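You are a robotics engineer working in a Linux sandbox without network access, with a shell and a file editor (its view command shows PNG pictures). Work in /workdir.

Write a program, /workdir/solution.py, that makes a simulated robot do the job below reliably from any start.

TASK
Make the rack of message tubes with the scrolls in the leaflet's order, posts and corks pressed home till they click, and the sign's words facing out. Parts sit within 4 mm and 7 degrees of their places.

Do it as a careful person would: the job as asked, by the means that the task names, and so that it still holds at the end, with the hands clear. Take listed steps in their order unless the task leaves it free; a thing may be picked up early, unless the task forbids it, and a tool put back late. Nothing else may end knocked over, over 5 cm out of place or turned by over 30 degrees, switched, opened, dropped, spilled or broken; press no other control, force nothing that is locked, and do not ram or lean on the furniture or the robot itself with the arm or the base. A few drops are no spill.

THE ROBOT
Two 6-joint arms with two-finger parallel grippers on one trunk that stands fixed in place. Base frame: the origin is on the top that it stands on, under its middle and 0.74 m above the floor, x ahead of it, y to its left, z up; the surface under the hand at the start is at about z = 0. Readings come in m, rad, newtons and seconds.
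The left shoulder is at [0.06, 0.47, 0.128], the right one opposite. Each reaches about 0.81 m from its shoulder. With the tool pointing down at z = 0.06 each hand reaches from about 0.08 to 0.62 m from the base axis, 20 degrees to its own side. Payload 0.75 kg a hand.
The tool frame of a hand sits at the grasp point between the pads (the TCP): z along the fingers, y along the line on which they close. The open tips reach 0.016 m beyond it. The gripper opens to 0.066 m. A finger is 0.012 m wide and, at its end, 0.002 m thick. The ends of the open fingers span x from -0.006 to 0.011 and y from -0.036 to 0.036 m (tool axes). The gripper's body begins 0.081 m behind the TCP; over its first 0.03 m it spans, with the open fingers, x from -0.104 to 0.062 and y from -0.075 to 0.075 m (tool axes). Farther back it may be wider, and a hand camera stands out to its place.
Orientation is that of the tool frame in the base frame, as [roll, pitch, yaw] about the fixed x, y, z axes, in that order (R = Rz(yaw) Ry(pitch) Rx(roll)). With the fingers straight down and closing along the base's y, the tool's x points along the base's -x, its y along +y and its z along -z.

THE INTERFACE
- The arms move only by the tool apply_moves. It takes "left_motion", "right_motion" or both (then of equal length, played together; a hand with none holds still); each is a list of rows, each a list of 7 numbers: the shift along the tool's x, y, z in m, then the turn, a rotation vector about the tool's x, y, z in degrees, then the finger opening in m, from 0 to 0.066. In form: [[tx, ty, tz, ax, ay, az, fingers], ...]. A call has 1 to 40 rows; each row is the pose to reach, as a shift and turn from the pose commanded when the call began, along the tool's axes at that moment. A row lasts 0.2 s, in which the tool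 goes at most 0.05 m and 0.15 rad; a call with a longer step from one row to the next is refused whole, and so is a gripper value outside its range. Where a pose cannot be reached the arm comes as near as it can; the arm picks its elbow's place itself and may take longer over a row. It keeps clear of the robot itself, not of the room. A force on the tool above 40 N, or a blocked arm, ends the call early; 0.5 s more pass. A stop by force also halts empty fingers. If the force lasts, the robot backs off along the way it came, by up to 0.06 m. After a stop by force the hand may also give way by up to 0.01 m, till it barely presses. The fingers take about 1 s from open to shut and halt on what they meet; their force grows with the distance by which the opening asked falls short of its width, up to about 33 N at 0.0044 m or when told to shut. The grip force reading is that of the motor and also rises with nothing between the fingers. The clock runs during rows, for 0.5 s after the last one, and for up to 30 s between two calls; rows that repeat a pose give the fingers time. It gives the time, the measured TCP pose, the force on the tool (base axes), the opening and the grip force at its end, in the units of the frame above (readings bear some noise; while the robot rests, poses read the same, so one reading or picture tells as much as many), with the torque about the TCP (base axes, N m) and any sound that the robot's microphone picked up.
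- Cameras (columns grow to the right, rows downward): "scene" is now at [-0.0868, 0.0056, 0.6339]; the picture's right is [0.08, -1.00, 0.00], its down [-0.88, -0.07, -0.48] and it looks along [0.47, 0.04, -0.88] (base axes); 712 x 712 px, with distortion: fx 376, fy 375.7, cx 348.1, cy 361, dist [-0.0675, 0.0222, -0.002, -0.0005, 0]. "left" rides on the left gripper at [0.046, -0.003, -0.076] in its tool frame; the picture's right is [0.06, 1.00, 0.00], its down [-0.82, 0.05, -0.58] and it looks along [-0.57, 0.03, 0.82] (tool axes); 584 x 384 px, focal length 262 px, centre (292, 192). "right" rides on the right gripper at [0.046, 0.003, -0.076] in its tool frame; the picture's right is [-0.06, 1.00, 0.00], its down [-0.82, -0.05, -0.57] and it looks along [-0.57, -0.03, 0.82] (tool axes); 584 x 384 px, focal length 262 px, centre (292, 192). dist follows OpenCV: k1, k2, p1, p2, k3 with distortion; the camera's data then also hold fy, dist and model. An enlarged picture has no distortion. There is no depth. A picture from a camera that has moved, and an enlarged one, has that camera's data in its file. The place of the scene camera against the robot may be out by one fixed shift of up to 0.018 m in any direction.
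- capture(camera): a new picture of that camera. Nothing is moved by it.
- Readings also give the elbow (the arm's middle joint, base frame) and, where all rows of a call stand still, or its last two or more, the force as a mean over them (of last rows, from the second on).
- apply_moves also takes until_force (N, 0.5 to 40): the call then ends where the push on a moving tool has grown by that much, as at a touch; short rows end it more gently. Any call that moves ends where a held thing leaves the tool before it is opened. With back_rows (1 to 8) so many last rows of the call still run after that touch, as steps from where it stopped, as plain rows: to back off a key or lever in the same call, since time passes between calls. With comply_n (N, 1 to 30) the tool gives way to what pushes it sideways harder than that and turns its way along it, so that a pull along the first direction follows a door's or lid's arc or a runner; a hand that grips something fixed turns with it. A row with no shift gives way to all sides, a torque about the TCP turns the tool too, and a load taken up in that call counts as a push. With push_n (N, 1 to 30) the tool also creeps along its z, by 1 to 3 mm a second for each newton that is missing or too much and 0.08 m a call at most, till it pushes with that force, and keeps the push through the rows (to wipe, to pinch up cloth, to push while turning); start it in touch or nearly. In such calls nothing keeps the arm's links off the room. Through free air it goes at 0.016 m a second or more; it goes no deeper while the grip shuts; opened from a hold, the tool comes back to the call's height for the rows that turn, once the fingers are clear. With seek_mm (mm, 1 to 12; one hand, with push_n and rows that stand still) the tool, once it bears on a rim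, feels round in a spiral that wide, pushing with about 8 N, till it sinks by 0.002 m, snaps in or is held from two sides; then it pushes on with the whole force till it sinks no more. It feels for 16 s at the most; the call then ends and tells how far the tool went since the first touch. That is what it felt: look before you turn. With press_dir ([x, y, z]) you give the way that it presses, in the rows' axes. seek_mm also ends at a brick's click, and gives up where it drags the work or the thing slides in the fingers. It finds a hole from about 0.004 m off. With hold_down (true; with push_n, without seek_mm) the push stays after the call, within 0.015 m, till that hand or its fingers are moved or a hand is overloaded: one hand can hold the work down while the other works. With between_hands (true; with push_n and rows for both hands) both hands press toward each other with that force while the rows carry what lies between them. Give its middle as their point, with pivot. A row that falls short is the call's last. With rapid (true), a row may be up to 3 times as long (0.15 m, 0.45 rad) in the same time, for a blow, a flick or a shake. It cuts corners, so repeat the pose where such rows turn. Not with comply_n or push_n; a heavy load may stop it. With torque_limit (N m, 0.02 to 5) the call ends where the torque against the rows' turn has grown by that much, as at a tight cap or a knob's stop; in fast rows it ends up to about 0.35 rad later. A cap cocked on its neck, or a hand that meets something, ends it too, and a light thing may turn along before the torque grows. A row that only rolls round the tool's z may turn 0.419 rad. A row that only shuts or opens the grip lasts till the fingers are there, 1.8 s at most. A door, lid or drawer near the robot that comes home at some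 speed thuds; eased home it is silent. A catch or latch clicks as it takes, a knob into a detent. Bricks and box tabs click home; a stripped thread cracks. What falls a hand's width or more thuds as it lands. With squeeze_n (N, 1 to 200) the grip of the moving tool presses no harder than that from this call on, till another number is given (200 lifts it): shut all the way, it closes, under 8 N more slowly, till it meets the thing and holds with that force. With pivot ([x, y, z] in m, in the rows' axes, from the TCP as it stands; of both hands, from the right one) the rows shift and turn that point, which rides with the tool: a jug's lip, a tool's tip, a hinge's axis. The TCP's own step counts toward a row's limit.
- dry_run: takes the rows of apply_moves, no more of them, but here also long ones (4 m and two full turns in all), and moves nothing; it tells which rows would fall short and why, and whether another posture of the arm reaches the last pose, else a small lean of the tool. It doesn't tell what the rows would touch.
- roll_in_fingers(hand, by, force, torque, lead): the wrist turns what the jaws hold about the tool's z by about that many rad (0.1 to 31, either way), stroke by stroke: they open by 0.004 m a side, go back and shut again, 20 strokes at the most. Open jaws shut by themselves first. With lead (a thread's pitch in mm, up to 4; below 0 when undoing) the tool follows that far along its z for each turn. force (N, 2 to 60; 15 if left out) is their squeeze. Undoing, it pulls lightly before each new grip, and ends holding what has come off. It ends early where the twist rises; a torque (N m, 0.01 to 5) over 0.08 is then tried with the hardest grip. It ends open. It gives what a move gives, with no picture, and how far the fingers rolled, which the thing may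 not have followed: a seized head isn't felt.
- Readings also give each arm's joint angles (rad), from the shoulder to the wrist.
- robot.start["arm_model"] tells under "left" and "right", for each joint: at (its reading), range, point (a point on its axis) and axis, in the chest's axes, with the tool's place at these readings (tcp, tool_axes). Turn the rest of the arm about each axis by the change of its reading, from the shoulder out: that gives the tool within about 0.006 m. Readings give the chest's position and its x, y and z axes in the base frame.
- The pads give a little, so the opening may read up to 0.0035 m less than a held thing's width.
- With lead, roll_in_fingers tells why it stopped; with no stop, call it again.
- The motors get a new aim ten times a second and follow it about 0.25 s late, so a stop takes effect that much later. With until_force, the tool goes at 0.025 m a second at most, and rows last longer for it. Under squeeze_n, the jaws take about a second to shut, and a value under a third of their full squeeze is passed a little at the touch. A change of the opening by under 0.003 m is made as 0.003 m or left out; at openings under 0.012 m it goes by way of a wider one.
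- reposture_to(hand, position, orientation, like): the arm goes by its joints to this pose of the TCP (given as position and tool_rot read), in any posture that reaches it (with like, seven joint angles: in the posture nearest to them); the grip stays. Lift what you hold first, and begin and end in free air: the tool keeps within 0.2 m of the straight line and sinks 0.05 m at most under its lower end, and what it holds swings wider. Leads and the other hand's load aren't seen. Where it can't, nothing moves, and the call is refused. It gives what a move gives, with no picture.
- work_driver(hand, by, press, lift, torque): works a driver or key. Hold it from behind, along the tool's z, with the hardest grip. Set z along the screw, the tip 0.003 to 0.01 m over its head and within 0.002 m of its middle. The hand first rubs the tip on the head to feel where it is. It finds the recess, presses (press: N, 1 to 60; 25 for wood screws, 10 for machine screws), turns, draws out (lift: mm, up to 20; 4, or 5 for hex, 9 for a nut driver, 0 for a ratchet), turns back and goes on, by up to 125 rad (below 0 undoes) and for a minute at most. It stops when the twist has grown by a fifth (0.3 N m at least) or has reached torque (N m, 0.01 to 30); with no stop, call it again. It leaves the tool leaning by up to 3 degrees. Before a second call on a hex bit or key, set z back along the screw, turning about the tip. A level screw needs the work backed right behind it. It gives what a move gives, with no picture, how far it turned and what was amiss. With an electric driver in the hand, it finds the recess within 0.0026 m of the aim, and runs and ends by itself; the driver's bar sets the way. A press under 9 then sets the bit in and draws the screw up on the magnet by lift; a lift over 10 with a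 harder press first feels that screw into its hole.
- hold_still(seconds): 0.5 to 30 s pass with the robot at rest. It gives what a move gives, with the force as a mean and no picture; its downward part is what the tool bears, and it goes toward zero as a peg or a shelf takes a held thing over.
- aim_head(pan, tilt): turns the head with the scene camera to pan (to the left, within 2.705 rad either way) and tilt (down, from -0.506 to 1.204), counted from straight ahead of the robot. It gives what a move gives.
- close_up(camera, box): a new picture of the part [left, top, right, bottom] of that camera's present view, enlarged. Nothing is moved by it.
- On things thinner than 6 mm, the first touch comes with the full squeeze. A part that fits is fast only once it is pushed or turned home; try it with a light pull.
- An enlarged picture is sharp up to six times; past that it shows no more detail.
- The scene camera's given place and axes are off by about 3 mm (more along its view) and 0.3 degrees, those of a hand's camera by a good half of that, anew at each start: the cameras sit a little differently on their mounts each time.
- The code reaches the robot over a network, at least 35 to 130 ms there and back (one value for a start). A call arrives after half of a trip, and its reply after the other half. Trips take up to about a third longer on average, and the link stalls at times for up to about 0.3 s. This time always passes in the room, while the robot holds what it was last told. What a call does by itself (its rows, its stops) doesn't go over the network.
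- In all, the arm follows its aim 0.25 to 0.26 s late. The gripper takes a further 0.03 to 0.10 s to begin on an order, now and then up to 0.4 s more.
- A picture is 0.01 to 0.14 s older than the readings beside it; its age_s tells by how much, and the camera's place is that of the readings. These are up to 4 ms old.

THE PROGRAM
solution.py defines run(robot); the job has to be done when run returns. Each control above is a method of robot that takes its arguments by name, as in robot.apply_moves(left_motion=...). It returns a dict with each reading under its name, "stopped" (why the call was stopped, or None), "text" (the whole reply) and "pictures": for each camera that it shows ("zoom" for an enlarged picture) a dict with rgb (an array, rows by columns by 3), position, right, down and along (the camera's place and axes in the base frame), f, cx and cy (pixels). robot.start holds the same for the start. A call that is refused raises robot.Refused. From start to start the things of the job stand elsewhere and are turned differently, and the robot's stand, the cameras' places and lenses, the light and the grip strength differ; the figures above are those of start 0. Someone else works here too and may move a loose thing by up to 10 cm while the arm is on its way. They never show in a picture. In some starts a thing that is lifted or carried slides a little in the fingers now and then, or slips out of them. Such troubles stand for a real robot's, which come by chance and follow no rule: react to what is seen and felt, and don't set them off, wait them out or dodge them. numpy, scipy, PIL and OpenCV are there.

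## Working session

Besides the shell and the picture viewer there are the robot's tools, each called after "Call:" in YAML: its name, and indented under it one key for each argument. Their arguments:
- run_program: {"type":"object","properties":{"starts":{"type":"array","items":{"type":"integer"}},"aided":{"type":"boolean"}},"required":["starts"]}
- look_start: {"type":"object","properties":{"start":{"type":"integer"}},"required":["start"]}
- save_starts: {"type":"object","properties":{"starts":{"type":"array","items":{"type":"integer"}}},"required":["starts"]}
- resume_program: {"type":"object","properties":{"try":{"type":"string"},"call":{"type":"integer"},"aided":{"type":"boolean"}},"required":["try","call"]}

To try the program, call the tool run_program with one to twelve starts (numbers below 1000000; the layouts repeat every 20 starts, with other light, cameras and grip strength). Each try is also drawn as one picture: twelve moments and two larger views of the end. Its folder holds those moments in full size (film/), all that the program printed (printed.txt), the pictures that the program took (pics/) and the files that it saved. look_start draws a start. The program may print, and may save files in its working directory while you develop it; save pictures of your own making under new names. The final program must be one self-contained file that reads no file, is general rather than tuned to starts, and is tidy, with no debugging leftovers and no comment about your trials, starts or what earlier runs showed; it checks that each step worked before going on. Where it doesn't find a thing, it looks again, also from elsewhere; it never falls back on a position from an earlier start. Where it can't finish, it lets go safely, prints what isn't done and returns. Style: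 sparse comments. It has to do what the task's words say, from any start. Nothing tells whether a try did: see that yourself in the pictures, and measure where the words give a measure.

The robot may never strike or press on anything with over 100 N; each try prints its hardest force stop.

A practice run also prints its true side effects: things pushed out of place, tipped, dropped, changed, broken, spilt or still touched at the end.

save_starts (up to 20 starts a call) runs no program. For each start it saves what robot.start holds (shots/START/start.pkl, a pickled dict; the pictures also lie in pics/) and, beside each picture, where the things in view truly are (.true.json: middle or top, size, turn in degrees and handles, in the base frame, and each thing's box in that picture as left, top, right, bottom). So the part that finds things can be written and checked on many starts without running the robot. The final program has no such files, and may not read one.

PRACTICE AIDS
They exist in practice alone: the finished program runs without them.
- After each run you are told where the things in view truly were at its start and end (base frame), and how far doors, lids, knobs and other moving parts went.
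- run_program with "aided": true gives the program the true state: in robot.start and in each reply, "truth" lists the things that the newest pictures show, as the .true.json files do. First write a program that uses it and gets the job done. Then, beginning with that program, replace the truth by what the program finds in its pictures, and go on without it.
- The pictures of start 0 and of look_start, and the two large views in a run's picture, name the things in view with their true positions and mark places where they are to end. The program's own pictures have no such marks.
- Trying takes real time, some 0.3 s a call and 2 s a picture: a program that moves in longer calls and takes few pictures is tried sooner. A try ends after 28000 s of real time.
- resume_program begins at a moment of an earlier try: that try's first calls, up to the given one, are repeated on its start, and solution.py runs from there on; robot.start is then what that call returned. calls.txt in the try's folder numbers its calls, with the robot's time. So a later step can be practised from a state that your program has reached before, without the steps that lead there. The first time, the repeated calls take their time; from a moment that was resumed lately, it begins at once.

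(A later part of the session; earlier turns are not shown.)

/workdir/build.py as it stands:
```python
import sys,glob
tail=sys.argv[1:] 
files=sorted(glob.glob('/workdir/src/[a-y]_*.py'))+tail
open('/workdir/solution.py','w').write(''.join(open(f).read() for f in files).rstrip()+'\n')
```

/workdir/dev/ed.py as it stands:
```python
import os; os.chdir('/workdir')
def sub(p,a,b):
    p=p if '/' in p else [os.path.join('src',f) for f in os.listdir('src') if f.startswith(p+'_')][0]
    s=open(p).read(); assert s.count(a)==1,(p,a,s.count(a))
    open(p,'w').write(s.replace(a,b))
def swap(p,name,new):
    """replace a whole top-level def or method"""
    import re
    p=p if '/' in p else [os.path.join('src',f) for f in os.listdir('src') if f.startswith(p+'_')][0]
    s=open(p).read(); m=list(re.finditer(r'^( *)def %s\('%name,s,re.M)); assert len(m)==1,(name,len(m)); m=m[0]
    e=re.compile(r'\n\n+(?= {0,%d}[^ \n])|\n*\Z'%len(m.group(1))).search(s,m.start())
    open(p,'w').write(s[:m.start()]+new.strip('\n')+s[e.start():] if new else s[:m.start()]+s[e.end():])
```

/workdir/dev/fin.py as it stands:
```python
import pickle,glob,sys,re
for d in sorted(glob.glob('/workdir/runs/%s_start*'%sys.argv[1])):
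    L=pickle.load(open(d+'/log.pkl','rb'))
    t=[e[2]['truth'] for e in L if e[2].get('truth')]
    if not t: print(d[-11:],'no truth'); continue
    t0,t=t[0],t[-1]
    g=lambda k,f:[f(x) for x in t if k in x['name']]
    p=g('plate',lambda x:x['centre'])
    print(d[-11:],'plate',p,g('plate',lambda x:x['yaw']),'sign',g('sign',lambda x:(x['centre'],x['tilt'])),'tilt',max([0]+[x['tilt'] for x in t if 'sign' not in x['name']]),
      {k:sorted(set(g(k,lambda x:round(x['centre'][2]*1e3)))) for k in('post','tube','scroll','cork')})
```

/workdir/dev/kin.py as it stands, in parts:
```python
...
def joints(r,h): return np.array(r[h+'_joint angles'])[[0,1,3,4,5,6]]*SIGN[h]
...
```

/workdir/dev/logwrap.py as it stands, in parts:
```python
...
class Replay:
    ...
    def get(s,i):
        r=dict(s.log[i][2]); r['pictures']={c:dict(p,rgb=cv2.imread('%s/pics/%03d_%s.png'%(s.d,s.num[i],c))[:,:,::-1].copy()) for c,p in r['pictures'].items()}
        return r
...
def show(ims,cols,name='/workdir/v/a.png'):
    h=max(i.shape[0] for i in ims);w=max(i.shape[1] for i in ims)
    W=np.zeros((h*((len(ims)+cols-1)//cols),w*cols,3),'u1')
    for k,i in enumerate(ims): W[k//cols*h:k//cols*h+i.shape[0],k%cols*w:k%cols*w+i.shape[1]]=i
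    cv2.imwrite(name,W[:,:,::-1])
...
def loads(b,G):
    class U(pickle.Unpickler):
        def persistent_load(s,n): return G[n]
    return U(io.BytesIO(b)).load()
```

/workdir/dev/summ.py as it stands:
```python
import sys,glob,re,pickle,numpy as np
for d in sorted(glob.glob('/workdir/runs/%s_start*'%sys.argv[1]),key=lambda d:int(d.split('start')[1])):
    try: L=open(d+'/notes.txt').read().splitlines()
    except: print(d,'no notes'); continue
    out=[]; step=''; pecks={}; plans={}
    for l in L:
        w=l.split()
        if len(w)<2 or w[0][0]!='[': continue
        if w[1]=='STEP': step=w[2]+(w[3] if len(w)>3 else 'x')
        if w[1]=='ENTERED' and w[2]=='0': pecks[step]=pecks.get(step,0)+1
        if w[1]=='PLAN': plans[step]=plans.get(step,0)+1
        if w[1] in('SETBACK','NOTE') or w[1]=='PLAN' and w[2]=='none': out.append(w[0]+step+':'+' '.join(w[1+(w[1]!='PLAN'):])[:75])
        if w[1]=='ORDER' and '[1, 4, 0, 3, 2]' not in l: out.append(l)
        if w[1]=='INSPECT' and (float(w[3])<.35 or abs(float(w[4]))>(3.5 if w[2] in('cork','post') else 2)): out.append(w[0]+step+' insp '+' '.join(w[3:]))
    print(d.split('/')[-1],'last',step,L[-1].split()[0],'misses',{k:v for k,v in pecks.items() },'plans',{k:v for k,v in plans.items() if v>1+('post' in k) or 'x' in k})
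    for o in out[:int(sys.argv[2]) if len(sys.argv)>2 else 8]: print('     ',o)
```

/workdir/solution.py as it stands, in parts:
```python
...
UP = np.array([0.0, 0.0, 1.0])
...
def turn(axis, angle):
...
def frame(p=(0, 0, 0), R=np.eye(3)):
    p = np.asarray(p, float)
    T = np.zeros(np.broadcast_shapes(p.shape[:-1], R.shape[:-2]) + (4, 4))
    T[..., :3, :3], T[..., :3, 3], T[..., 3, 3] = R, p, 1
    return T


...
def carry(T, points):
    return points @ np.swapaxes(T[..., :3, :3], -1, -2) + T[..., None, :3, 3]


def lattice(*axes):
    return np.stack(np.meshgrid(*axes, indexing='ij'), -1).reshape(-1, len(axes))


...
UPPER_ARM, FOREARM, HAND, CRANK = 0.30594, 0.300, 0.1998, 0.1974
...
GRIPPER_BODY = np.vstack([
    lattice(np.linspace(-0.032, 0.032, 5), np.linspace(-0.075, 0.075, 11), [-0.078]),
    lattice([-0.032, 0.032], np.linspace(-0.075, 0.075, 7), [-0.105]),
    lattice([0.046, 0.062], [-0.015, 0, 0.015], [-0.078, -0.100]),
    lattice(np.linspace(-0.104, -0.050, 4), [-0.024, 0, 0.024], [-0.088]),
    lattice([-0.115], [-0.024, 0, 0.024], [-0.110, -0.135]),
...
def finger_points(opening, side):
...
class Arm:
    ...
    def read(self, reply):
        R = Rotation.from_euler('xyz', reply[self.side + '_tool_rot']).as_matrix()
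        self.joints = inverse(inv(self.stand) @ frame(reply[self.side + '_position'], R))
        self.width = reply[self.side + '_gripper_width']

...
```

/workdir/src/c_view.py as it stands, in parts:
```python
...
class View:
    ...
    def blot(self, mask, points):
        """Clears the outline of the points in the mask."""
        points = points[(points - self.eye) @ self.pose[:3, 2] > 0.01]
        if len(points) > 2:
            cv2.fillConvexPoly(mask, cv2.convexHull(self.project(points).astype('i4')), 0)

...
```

```bash
cd /workdir; export OMP_NUM_THREADS=1 OPENBLAS_NUM_THREADS=1; grep -n "def blot" -A8 src/c_view.py; python3 - <<'E'
exec(open('/workdir/dev/ed.py').read())
swap('e','mask','''
    def forearm(self):
        """Points about the forearm, in the tool frame."""
        back = (turn(2, self.joints[3]) @ turn(1, self.joints[4]) @ turn(2, self.joints[5]))[2]
        return np.vstack([lattice(*[[-0.035, 0.035]] * 3) - HAND * UP - length * back for length in (0, 0.22)])

    def mask(self, view, body=False):
        parts = [finger_points(self.width + 0.002, side) for side in (-1, 1)] + [GRIPPER_BODY, self.forearm()] * body
        clear = np.ones_like(view.free)
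        for points in parts:
            view.blot(clear, carry(self.pose, points))
        view.free = view.free * cv2.erode(clear, np.ones((7, 7)))
''')
E
python3 build.py dev/devtail.py; cat > dev/z3.py <<'E'
import sys; sys.path.insert(0,'/workdir/dev')
exec(open('/workdir/solution.py').read())
import glob
ims=[]
for run,k,n in (('024/40',2,94),('024/40',2,137),('024/43',8,286),('024/41',20,616)):
    d='/workdir/runs/%s_start%s'%tuple(run.split('/')); ROBOT=logwrap.Replay(d)
    s=SITE=logwrap.loads(open(glob.glob(d+'/state%02d_*'%k)[0],'rb').read(),G)
    r=ROBOT.get(n); v=View(r['pictures']['zoom'],s.eye)
    q=[e[2] for e in ROBOT.log[:n+1] if 'left_position' in e[2]][-1]
    for a in s.arms: a.read(q); a.mask(v,True)
    ims.append(cv2.resize((v.rgb*(0.45+0.55*v.free[...,None])).astype('u1'),(380,380)))
logwrap.show(ims,4)
E
python3 dev/z3.py
```

```text
74:    def blot(self, mask, points):
75-        """Clears the outline of the points in the mask."""
76-        points = points[(points - self.eye) @ self.pose[:3, 2] > 0.01]
77-        if len(points) > 2:
78-            cv2.fillConvexPoly(mask, cv2.convexHull(self.project(points).astype('i4')), 0)
79-
80-    def unmasked(self):
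81-        view = copy.copy(self)
82-        view.free = np.pad(np.ones_like(self.free)[1:-1, 1:-1], 1)
```

View /workdir/v/a.png

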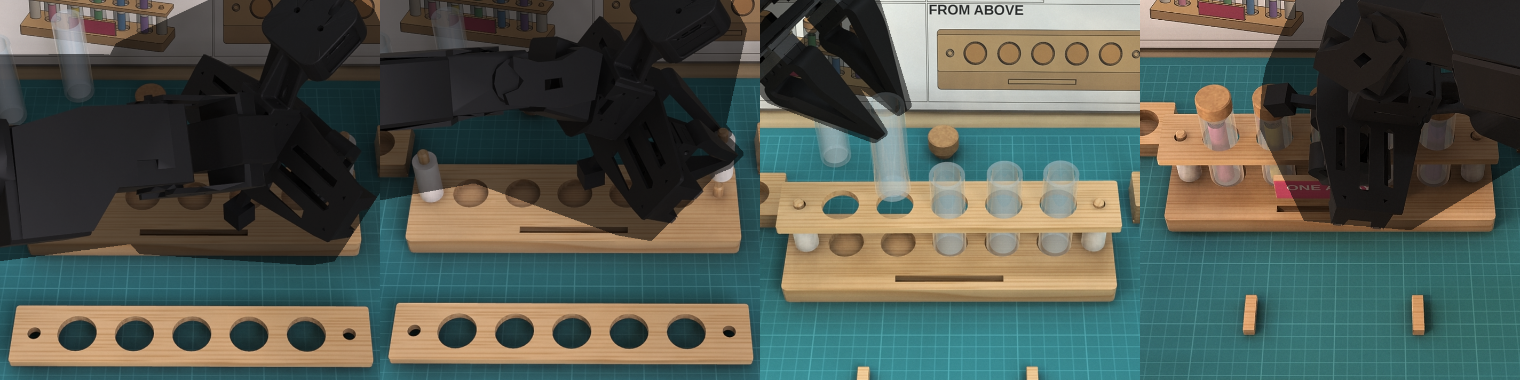

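```bash
cd /workdir; rm dev/resume.txt
```

```text
(no output)
```

Call:
run_program:
  starts: [48,49,50,51,52,53,54,55,56,57,58,59]
  aided: true

```text
start 48: the simulator could not run this start; take another

start 49: the program ran to its end; ended at 1368 s after 821 calls; force stops 0; side effects: none; picture: runs/027_start49/film.png
truly, at the start (base frame, m): rack top plate middle [0.27, 0.015, 0.021], turned -90.0 degrees; message tube middle [0.577, 0.259, 0.012], turned -95.0 degrees; pink message scroll middle [0.437, -0.292, 0.046], turned -90.0 degrees; message tube middle [0.32, 0.429, 0.043], turned -52.0 degrees; yellow message scroll middle [0.437, -0.151, 0.046], turned -90.0 degrees; message tube middle [0.583, 0.329, 0.012], turned 90.0 degrees; green message scroll middle [0.437, -0.339, 0.046], turned -90.0 degrees; message tube middle [0.508, 0.199, 0.053], turned 150.0 degrees; blue message scroll middle [0.437, -0.198, 0.046], turned -90.0 degrees; message tube middle [0.398, 0.204, 0.053], turned 42.0 degrees; purple message scroll middle [0.437, -0.245, 0.046], turned -90.0 degrees; rack sign middle [0.27, -0.225, 0.025], turned -90.0 degrees; rack post middle [0.167, 0.254, 0.009], turned 170.0 degrees; rack post middle [0.257, 0.316, 0.019], turned 58.0 degrees; cork stopper middle [0.363, 0.317, 0.021], turned 38.0 degrees; cork stopper middle [0.325, 0.271, 0.021], turned 105.0 degrees
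truly, at the end (base frame, m): rack top plate middle [0.389, 0.019, 0.069], turned -90.0 degrees; message tube middle [0.388, 0.099, 0.063], turned 146.0 degrees; pink message scroll middle [0.389, 0.1, 0.057], turned 95.0 degrees; message tube middle [0.388, 0.018, 0.063], turned -101.0 degrees; yellow message scroll middle [0.39, 0.058, 0.057], turned -59.0 degrees; message tube middle [0.388, 0.059, 0.063], turned -42.0 degrees; green message scroll middle [0.39, 0.016, 0.057], turned -45.0 degrees; message tube middle [0.388, -0.021, 0.063], turned 120.0 degrees; blue message scroll middle [0.39, -0.023, 0.057], turned -52.0 degrees; message tube middle [0.389, -0.061, 0.063], turned 23.0 degrees; purple message scroll middle [0.389, -0.062, 0.057], turned -81.0 degrees; rack sign middle [0.355, 0.02, 0.035], turned -90.0 degrees; rack post middle [0.388, 0.129, 0.051], turned -5.0 degrees; rack post middle [0.388, -0.091, 0.051], turned 136.0 degrees; cork stopper middle [0.388, 0.099, 0.107], turned 40.0 degrees; cork stopper middle [0.388, 0.059, 0.107], turned 85.0 degrees
setback: no room for the right hand with the scroll
setback: stopped in row 4 (right hand): the held thing left the tool; the commanded pose is now the measured one

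start 50: the program ran to its end; ended at 1497 s after 893 calls; force stops 0; side effects: none; picture: runs/027_start50/film.png
truly, at the start (base frame, m): rack top plate middle [0.27, 0.015, 0.021], turned -90.0 degrees; message tube middle [0.376, 0.286, 0.053], turned -69.0 degrees; pink message scroll middle [0.437, -0.292, 0.046], turned -90.0 degrees; message tube middle [0.362, 0.401, 0.053], turned 125.0 degrees; yellow message scroll middle [0.437, -0.151, 0.046], turned -90.0 degrees; message tube middle [0.501, 0.343, 0.053], turned 25.0 degrees; green message scroll middle [0.437, -0.339, 0.046], turned -90.0 degrees; message tube middle [0.473, 0.048, 0.053], turned 146.0 degrees; blue message scroll middle [0.437, -0.198, 0.046], turned -90.0 degrees; message tube middle [0.502, 0.216, 0.053], turned -172.0 degrees; purple message scroll middle [0.437, -0.245, 0.046], turned -90.0 degrees; rack sign middle [0.27, -0.225, 0.025], turned -90.0 degrees; rack post middle [0.213, 0.087, 0.019], turned -114.0 degrees; rack post middle [0.248, 0.194, 0.019], turned 115.0 degrees; cork stopper middle [0.487, 0.268, 0.021], turned -96.0 degrees; cork stopper middle [0.501, 0.407, 0.021], turned 124.0 degrees
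truly, at the end (base frame, m): rack top plate middle [0.392, 0.014, 0.069], turned -90.0 degrees; message tube middle [0.393, 0.013, 0.063], turned -98.0 degrees; pink message scroll middle [0.395, 0.093, 0.057], turned 60.0 degrees; message tube middle [0.392, 0.094, 0.063], turned 84.0 degrees; yellow message scroll middle [0.394, 0.053, 0.057], turned -60.0 degrees; message tube middle [0.392, 0.054, 0.063], turned -6.0 degrees; green message scroll middle [0.394, 0.011, 0.057], turned -57.0 degrees; message tube middle [0.392, -0.067, 0.063], turned 135.0 degrees; blue message scroll middle [0.394, -0.026, 0.057], turned -49.0 degrees; message tube middle [0.392, -0.026, 0.063], turned 158.0 degrees; purple message scroll middle [0.393, -0.066, 0.057], turned -100.0 degrees; rack sign middle [0.358, 0.015, 0.038], turned -90.0 degrees; rack post middle [0.392, -0.096, 0.051], turned 136.0 degrees; rack post middle [0.392, 0.124, 0.051], turned -53.0 degrees; cork stopper middle [0.392, 0.054, 0.107], turned -156.0 degrees; cork stopper middle [0.392, 0.094, 0.107], turned 73.0 degrees
setback: no room for the left hand with the sign
setback: the sign can't be gripped as it is needed
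setback: the sign can't be gripped as it is needed
setback: the sign can't be gripped as it is needed
setback: the sign can't be gripped as it is needed
setback: the sign can't be gripped as it is needed
not done: too many setbacks; still to mount: 1 x sign

start 51: the program did not end by itself; ended at 52 s after 40 calls; force stops 0; side effects: none; picture: runs/027_start51/film.png
truly, at the start (base frame, m): rack top plate middle [0.27, -0.035, 0.021], turned -90.0 degrees; message tube middle [0.523, 0.303, 0.053], turned -154.0 degrees; pink message scroll middle [0.437, -0.342, 0.046], turned -90.0 degrees; message tube middle [0.369, 0.281, 0.053], turned 28.0 degrees; yellow message scroll middle [0.437, -0.201, 0.046], turned -90.0 degrees; message tube middle [0.517, 0.244, 0.053], turned -106.0 degrees; green message scroll middle [0.437, -0.389, 0.046], turned -90.0 degrees; message tube middle [0.493, -0.043, 0.053], turned -8.0 degrees; blue message scroll middle [0.437, -0.248, 0.046], turned -90.0 degrees; message tube middle [0.333, 0.154, 0.053], turned -38.0 degrees; purple message scroll middle [0.437, -0.295, 0.046], turned -90.0 degrees; rack sign middle [0.27, -0.275, 0.025], turned -90.0 degrees; rack post middle [0.216, -0.149, 0.019], turned 97.0 degrees; rack post middle [0.279, 0.13, 0.019], turned 19.0 degrees; cork stopper middle [0.454, 0.379, 0.011], turned -13.0 degrees; cork stopper middle [0.384, 0.218, 0.021], turned 80.0 degrees
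truly, at the end (base frame, m): rack top plate middle [0.27, -0.035, 0.021], turned -90.0 degrees; message tube middle [0.523, 0.303, 0.053], turned -154.0 degrees; pink message scroll middle [0.437, -0.342, 0.046], turned -90.0 degrees; message tube middle [0.369, 0.281, 0.053], turned 28.0 degrees; yellow message scroll middle [0.437, -0.201, 0.046], turned -90.0 degrees; message tube middle [0.517, 0.244, 0.053], turned -106.0 degrees; green message scroll middle [0.437, -0.389, 0.046], turned -90.0 degrees; message tube middle [0.493, -0.043, 0.053], turned -8.0 degrees; blue message scroll middle [0.437, -0.248, 0.046], turned -90.0 degrees; message tube middle [0.333, 0.154, 0.053], turned -38.0 degrees; purple message scroll middle [0.437, -0.295, 0.046], turned -90.0 degrees; rack sign middle [0.27, -0.275, 0.025], turned -90.0 degrees; rack post middle [0.216, -0.149, 0.019], turned 97.0 degrees; rack post middle [0.279, 0.13, 0.019], turned 19.0 degrees; cork stopper middle [0.454, 0.379, 0.011], turned -13.0 degrees; cork stopper middle [0.384, 0.218, 0.021], turned 80.0 degrees

start 52: the simulator could not run this start; take another

start 53: the program ran to its end; ended at 1111 s after 652 calls; force stops 0; side effects: none; picture: runs/027_start53/film.png
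truly, at the start (base frame, m): rack top plate middle [0.27, -0.035, 0.021], turned -90.0 degrees; message tube middle [0.512, 0.26, 0.053], turned -117.0 degrees; pink message scroll middle [0.437, -0.342, 0.046], turned -90.0 degrees; message tube middle [0.387, 0.346, 0.053], turned 104.0 degrees; yellow message scroll middle [0.437, -0.201, 0.046], turned -90.0 degrees; message tube middle [0.334, 0.316, 0.053], turned 161.0 degrees; green message scroll middle [0.437, -0.389, 0.046], turned -90.0 degrees; message tube middle [0.498, 0.09, 0.053], turned 21.0 degrees; blue message scroll middle [0.437, -0.248, 0.046], turned -90.0 degrees; message tube middle [0.395, 0.147, 0.053], turned -18.0 degrees; purple message scroll middle [0.437, -0.295, 0.046], turned -90.0 degrees; rack sign middle [0.27, -0.275, 0.025], turned -90.0 degrees; rack post middle [0.31, 0.176, 0.019], turned 72.0 degrees; rack post middle [0.168, -0.063, 0.009], turned 44.0 degrees; cork stopper middle [0.479, 0.36, 0.021], turned 80.0 degrees; cork stopper middle [0.508, 0.211, 0.021], turned 152.0 degrees
truly, at the end (base frame, m): rack top plate middle [0.388, -0.038, 0.069], turned -90.0 degrees; message tube middle [0.388, -0.078, 0.063], turned -138.0 degrees; pink message scroll middle [0.389, 0.041, 0.057], turned -40.0 degrees; message tube middle [0.388, 0.042, 0.063], turned 63.0 degrees; yellow message scroll middle [0.389, 0.0, 0.057], turned -47.0 degrees; message tube middle [0.388, 0.002, 0.063], turned 130.0 degrees; green message scroll middle [0.387, -0.039, 0.057], turned -50.0 degrees; message tube middle [0.388, -0.118, 0.063], turned 11.0 degrees; blue message scroll middle [0.388, -0.079, 0.057], turned -90.0 degrees; message tube middle [0.387, -0.038, 0.063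], turned -39.0 degrees; purple message scroll middle [0.387, -0.118, 0.057], turned -73.0 degrees; rack sign middle [0.354, -0.037, 0.035], turned -90.0 degrees; rack post middle [0.388, 0.072, 0.051], turned -115.0 degrees; rack post middle [0.387, -0.148, 0.051], turned -165.0 degrees; cork stopper middle [0.388, -0.118, 0.107], turned -12.0 degrees; cork stopper middle [0.388, 0.042, 0.107], turned 142.0 degrees

start 54: the program ran to its end; ended at 1169 s after 716 calls; force stops 0; side effects: none; picture: runs/027_start54/film.png
truly, at the start (base frame, m): rack top plate middle [0.27, -0.035, 0.021], turned -90.0 degrees; message tube middle [0.363, 0.263, 0.053], turned 83.0 degrees; pink message scroll middle [0.437, -0.342, 0.046], turned -90.0 degrees; message tube middle [0.336, 0.201, 0.053], turned -121.0 degrees; yellow message scroll middle [0.437, -0.201, 0.046], turned -90.0 degrees; message tube middle [0.497, 0.24, 0.053], turned 37.0 degrees; green message scroll middle [0.437, -0.389, 0.046], turned -90.0 degrees; message tube middle [0.505, 0.147, 0.053], turned 39.0 degrees; blue message scroll middle [0.437, -0.248, 0.046], turned -90.0 degrees; message tube middle [0.501, -0.078, 0.053], turned 175.0 degrees; purple message scroll middle [0.437, -0.295, 0.046], turned -90.0 degrees; rack sign middle [0.27, -0.275, 0.025], turned -90.0 degrees; rack post middle [0.24, 0.133, 0.019], turned 116.0 degrees; rack post middle [0.178, 0.061, 0.009], turned 167.0 degrees; cork stopper middle [0.503, 0.358, 0.021], turned -150.0 degrees; cork stopper middle [0.39, 0.348, 0.021], turned -84.0 degrees
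truly, at the end (base frame, m): rack top plate middle [0.389, -0.037, 0.069], turned -90.0 degrees; message tube middle [0.389, 0.003, 0.063], turned 51.0 degrees; pink message scroll middle [0.389, 0.043, 0.057], turned -38.0 degrees; message tube middle [0.388, -0.037, 0.063], turned -140.0 degrees; yellow message scroll middle [0.39, 0.005, 0.057], turned -47.0 degrees; message tube middle [0.389, 0.044, 0.063], turned -2.0 degrees; green message scroll middle [0.388, -0.039, 0.057], turned -61.0 degrees; message tube middle [0.389, -0.077, 0.063], turned 9.0 degrees; blue message scroll middle [0.389, -0.078, 0.057], turned -100.0 degrees; message tube middle [0.389, -0.117, 0.063], turned -174.0 degrees; purple message scroll middle [0.389, -0.116, 0.057], turned -79.0 degrees; rack sign middle [0.355, -0.036, 0.035], turned -90.0 degrees; rack post middle [0.388, 0.074, 0.051], turned 8.0 degrees; rack post middle [0.389, -0.146, 0.051], turned 10.0 degrees; cork stopper middle [0.389, 0.044, 0.107], turned 160.0 degrees; cork stopper middle [0.389, 0.003, 0.107], turned -124.0 degrees
setback: the cork is not where it was

start 55: the program ran to its end; ended at 1367 s after 804 calls; force stops 0; side effects: none; picture: runs/027_start55/film.png
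truly, at the start (base frame, m): rack top plate middle [0.27, -0.035, 0.021], turned -90.0 degrees; message tube middle [0.491, 0.279, 0.053], turned 70.0 degrees; pink message scroll middle [0.437, -0.342, 0.046], turned -90.0 degrees; message tube middle [0.333, 0.416, 0.012], turned 0.0 degrees; yellow message scroll middle [0.437, -0.201, 0.046], turned -90.0 degrees; message tube middle [0.506, 0.419, 0.012], turned 177.0 degrees; green message scroll middle [0.437, -0.389, 0.046], turned -90.0 degrees; message tube middle [0.506, 0.08, 0.053], turned 3.0 degrees; blue message scroll middle [0.437, -0.248, 0.046], turned -90.0 degrees; message tube middle [0.346, 0.153, 0.053], turned 57.0 degrees; purple message scroll middle [0.437, -0.295, 0.046], turned -90.0 degrees; rack sign middle [0.27, -0.275, 0.025], turned -90.0 degrees; rack post middle [0.185, 0.257, 0.013], turned -137.0 degrees; rack post middle [0.206, 0.191, 0.019], turned 131.0 degrees; cork stopper middle [0.318, 0.27, 0.021], turned 149.0 degrees; cork stopper middle [0.51, 0.202, 0.021], turned 34.0 degrees
truly, at the end (base frame, m): rack top plate middle [0.392, -0.031, 0.069], turned -90.0 degrees; message tube middle [0.392, -0.03, 0.063], turned 30.0 degrees; pink message scroll middle [0.391, 0.051, 0.057], turned -45.0 degrees; message tube middle [0.392, 0.008, 0.063], turned -173.0 degrees; yellow message scroll middle [0.39, 0.01, 0.057], turned -61.0 degrees; message tube middle [0.391, 0.05, 0.063], turned 76.0 degrees; green message scroll middle [0.391, -0.03, 0.057], turned -44.0 degrees; message tube middle [0.391, -0.11, 0.063], turned -20.0 degrees; blue message scroll middle [0.39, -0.071, 0.057], turned -90.0 degrees; message tube middle [0.39, -0.07, 0.063], turned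 46.0 degrees; purple message scroll middle [0.39, -0.11, 0.057], turned -96.0 degrees; rack sign middle [0.357, -0.03, 0.035], turned -91.0 degrees; rack post middle [0.39, -0.141, 0.051], turned 103.0 degrees; rack post middle [0.392, 0.079, 0.051], turned 25.0 degrees; cork stopper middle [0.391, 0.05, 0.107], turned 130.0 degrees; cork stopper middle [0.392, 0.008, 0.107], turned 3.0 degrees
setback: the plate didn't go over the pins

start 56: the simulator could not run this start; take another

start 57: the simulator could not run this start; take another

start 58: the program ran to its end; ended at 1125 s after 660 calls; force stops 0; side effects: none; picture: runs/027_start58/film.png
truly, at the start (base frame, m): rack top plate middle [0.22, 0.015, 0.021], turned -90.0 degrees; message tube middle [0.434, 0.363, 0.053], turned 150.0 degrees; pink message scroll middle [0.387, -0.292, 0.046], turned -90.0 degrees; message tube middle [0.29, 0.307, 0.053], turned 58.0 degrees; yellow message scroll middle [0.387, -0.151, 0.046], turned -90.0 degrees; message tube middle [0.352, 0.27, 0.053], turned 57.0 degrees; green message scroll middle [0.387, -0.339, 0.046], turned -90.0 degrees; message tube middle [0.305, 0.182, 0.053], turned 116.0 degrees; blue message scroll middle [0.387, -0.198, 0.046], turned -90.0 degrees; message tube middle [0.428, 0.216, 0.053], turned 106.0 degrees; purple message scroll middle [0.387, -0.245, 0.046], turned -90.0 degrees; rack sign middle [0.22, -0.225, 0.025], turned -90.0 degrees; rack post middle [0.146, 0.307, 0.016], turned 143.0 degrees; rack post middle [0.167, 0.052, 0.019], turned -165.0 degrees; cork stopper middle [0.379, 0.425, 0.011], turned 48.0 degrees; cork stopper middle [0.269, 0.251, 0.021], turned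 -124.0 degrees
truly, at the end (base frame, m): rack top plate middle [0.34, 0.015, 0.069], turned -89.0 degrees; message tube middle [0.338, 0.095, 0.063], turned 101.0 degrees; pink message scroll middle [0.339, 0.097, 0.057], turned -60.0 degrees; message tube middle [0.339, 0.015, 0.063], turned 33.0 degrees; yellow message scroll middle [0.34, 0.058, 0.057], turned -59.0 degrees; message tube middle [0.34, 0.056, 0.063], turned 27.0 degrees; green message scroll middle [0.339, 0.016, 0.057], turned -45.0 degrees; message tube middle [0.341, -0.065, 0.063], turned 118.0 degrees; blue message scroll middle [0.34, -0.022, 0.057], turned -94.0 degrees; message tube middle [0.34, -0.024, 0.063], turned 78.0 degrees; purple message scroll middle [0.34, -0.066, 0.057], turned -91.0 degrees; rack sign middle [0.305, 0.015, 0.035], turned -89.0 degrees; rack post middle [0.338, 0.125, 0.051], turned -15.0 degrees; rack post middle [0.34, -0.095, 0.051], turned 119.0 degrees; cork stopper middle [0.34, 0.056, 0.107], turned 49.0 degrees; cork stopper middle [0.338, 0.095, 0.107], turned -121.0 degrees

start 59: the program ran to its end; ended at 964 s after 634 calls; force stops 0; side effects: none; picture: runs/027_start59/film.png
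truly, at the start (base frame, m): rack top plate middle [0.27, 0.015, 0.021], turned -90.0 degrees; message tube middle [0.321, 0.412, 0.053], turned 175.0 degrees; pink message scroll middle [0.437, -0.292, 0.046], turned -90.0 degrees; message tube middle [0.364, 0.253, 0.053], turned 73.0 degrees; yellow message scroll middle [0.437, -0.151, 0.046], turned -90.0 degrees; message tube middle [0.394, 0.316, 0.053], turned 6.0 degrees; green message scroll middle [0.437, -0.339, 0.046], turned -90.0 degrees; message tube middle [0.476, 0.081, 0.053], turned 39.0 degrees; blue message scroll middle [0.437, -0.198, 0.046], turned -90.0 degrees; message tube middle [0.472, 0.128, 0.053], turned 169.0 degrees; purple message scroll middle [0.437, -0.245, 0.046], turned -90.0 degrees; rack sign middle [0.27, -0.225, 0.025], turned -90.0 degrees; rack post middle [0.262, 0.254, 0.019], turned -156.0 degrees; rack post middle [0.226, 0.25, 0.019], turned 0.0 degrees; cork stopper middle [0.521, 0.365, 0.021], turned 136.0 degrees; cork stopper middle [0.502, 0.286, 0.021], turned 18.0 degrees
truly, at the end (base frame, m): rack top plate middle [0.388, 0.018, 0.069], turned -90.0 degrees; message tube middle [0.388, -0.061, 0.063], turned 118.0 degrees; pink message scroll middle [0.386, 0.1, 0.057], turned 75.0 degrees; message tube middle [0.387, -0.022, 0.063], turned 45.0 degrees; yellow message scroll middle [0.388, 0.06, 0.057], turned -60.0 degrees; message tube middle [0.387, 0.019, 0.063], turned -34.0 degrees; green message scroll middle [0.387, 0.02, 0.057], turned -43.0 degrees; message tube middle [0.386, 0.099, 0.063], turned 22.0 degrees; blue message scroll middle [0.387, -0.021, 0.057], turned -42.0 degrees; message tube middle [0.387, 0.06, 0.063], turned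 169.0 degrees; purple message scroll middle [0.387, -0.062, 0.057], turned -97.0 degrees; rack sign middle [0.354, 0.019, 0.035], turned -90.0 degrees; rack post middle [0.387, 0.129, 0.051], turned -77.0 degrees; rack post middle [0.388, -0.091, 0.051], turned 88.0 degrees; cork stopper middle [0.386, 0.099, 0.107], turned 96.0 degrees; cork stopper middle [0.387, 0.06, 0.107], turned -22.0 degrees
```

```bash
cd /workdir; export OMP_NUM_THREADS=1 OPENBLAS_NUM_THREADS=1; free -m; cat /sys/fs/cgroup/memory.max /sys/fs/cgroup/memory.peak /sys/fs/cgroup/memory.events 2>/dev/null; df -h /workdir | tail -1; ls runs | grep 027; ls runs/027_start51 runs/027_start48 ; cat runs/027_start51/printed.txt; tail -5 runs/027_start51/notes.txt | cut -c1-200; tail -3 runs/027_start51/calls.txt; python3 dev/summ.py 027; python3 dev/fin.py 027
```

```text
               total        used        free      shared  buff/cache   available
Mem:            3984         371        3175          13         676        3613
Swap:              0           0           0
/dev/vda        252G  6.8G   75G   9% /
027_start48
027_start49
027_start50
027_start51
027_start52
027_start53
027_start54
027_start55
027_start56
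027_start57
027_start58
027_start59
runs/027_start48:
log.pkl
notes.txt
o0040s.jpg
pics
printed.txt
solution.py
state00_9.pkl

runs/027_start51:
calls.txt
film
film.png
log.pkl
notes.txt
pics
printed.txt
solution.py
state00_9.pkl
[40] ENDS cork up 1.0 0.1 0.638 
[40]   fit cork r4 [ 0.  -0.  -0.  -1.1 -0.8 -0. ] 0.811 
[40]   fit cork r4 [ 0.5 -4.   0.7  0.1  0.5 -0. ] 0.331 
[40] ENDS cork up 1.0 0.1 0.58 
[40] SURVEY t[-32 189  52]:1.10 t[  4 316  53]:1.06 t[128  -8  52]:0.98 t[158 338  53]:0.90 t[152 279  53]:0.86 p[-86 165  19]:1.32 p[-149 -114   19]:1.15 c[112  88  20]:1.36 c[ 19 253  20]:1.35 c[ 89
38 51.4 s apply_moves
39 52.2 s apply_moves
40 52.3 s capture
027_start48 last 0x [40] misses {} plans {}
027_start49 last 20sign [817] misses {'1post': 1, '10scroll': 3, '20sign': 1} plans {'8tube': 2, '9tube': 2, '10scroll': 4}
      [377]10scroll:no room for the right hand with the scroll
      [415]10scroll:PLAN none scroll
      [435]10scroll:stopped in row 4 (right hand): the held thing left the tool; the commanded 
027_start50 last 20sign [889] misses {} plans {'2post': 3, '20sign': 24}
      [642]20sign insp 1 24.3
      [647]20sign insp 1 23.8
      [670]20sign insp 1 35
      [676]20sign insp 1 34.5
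      [700]20sign insp 1 11
      [706]20sign insp 1 11
      [709]20sign:no room for the left hand with the sign
      [748]20sign:PLAN none sign
027_start51 last 0x [40] misses {} plans {}
027_start52 last 0x [40] misses {} plans {}
027_start53 last 20sign [648] misses {'2post': 2} plans {'19cork': 2}
027_start54 last 20sign [712] misses {} plans {'2post': 3, '18cork': 2, '19cork': 3}
      [87]2post:no room for the left hand with the post
      [526]18cork:the cork is not where it was
027_start55 last 20sign [800] misses {'1post': 1, '4plate': 5} plans {'1post': 3, '2post': 3, '4plate': 2, '9tube': 2, '19cork': 2}
      [45]1post:no room for the left hand with the post
      [100]2post:no room for the left hand with the post
      [231]4plate:the plate didn't go over the pins
027_start56 last 1post [40] misses {} plans {}
027_start57 last 0x [40] misses {} plans {}
027_start58 last 20sign [660] misses {'18cork': 2} plans {}
      [655]20sign insp 0 14.1
027_start59 last 20sign [630] misses {} plans {}
027_start48 plate [[0.27, 0.015, 0.021]] [-90.0] sign [([0.27, -0.225, 0.025], 0)] tilt 90 {'post': [19], 'tube': [12, 53], 'scroll': [46], 'cork': [21]}
027_start49 plate [[0.389, 0.019, 0.069]] [-90.0] sign [([0.355, 0.02, 0.035], 0)] tilt 0 {'post': [51], 'tube': [63], 'scroll': [57], 'cork': [107]}
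027_start50 plate [[0.392, 0.014, 0.069]] [-90.0] sign [([0.358, 0.015, 0.038], 4)] tilt 0 {'post': [51], 'tube': [63], 'scroll': [57], 'cork': [107]}
027_start51 plate [[0.27, -0.035, 0.021]] [-90.0] sign [([0.27, -0.275, 0.025], 0)] tilt 90 {'post': [19], 'tube': [53], 'scroll': [46], 'cork': [11, 21]}
027_start52 plate [[0.27, 0.015, 0.021]] [-90.0] sign [([0.27, -0.225, 0.025], 0)] tilt 90 {'post': [19], 'tube': [53, 56], 'scroll': [46], 'cork': [11, 21]}
027_start53 plate [[0.388, -0.038, 0.069]] [-90.0] sign [([0.354, -0.037, 0.035], 0)] tilt 0 {'post': [51], 'tube': [63], 'scroll': [57], 'cork': [107]}
027_start54 plate [[0.389, -0.037, 0.069]] [-90.0] sign [([0.355, -0.036, 0.035], 0)] tilt 0 {'post': [51], 'tube': [63], 'scroll': [57], 'cork': [107]}
027_start55 plate [[0.392, -0.031, 0.069]] [-90.0] sign [([0.357, -0.03, 0.035], 0)] tilt 0 {'post': [51], 'tube': [63], 'scroll': [57], 'cork': [107]}
027_start56 plate [[0.27, -0.035, 0.021]] [-90.0] sign [([0.27, -0.275, 0.025], 0)] tilt 90 {'post': [9, 19], 'tube': [12, 53, 56], 'scroll': [46], 'cork': [11, 21]}
027_start57 plate [[0.27, 0.015, 0.021]] [-90.0] sign [([0.27, -0.225, 0.025], 0)] tilt 107 {'post': [13, 19], 'tube': [12, 53], 'scroll': [46], 'cork': [21]}
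027_start58 plate [[0.34, 0.015, 0.069]] [-89.0] sign [([0.305, 0.015, 0.035], 0)] tilt 0 {'post': [51], 'tube': [63], 'scroll': [57], 'cork': [107]}
027_start59 plate [[0.388, 0.018, 0.069]] [-90.0] sign [([0.354, 0.019, 0.035], 0)] tilt 0 {'post': [51], 'tube': [63], 'scroll': [57], 'cork': [107]}
```

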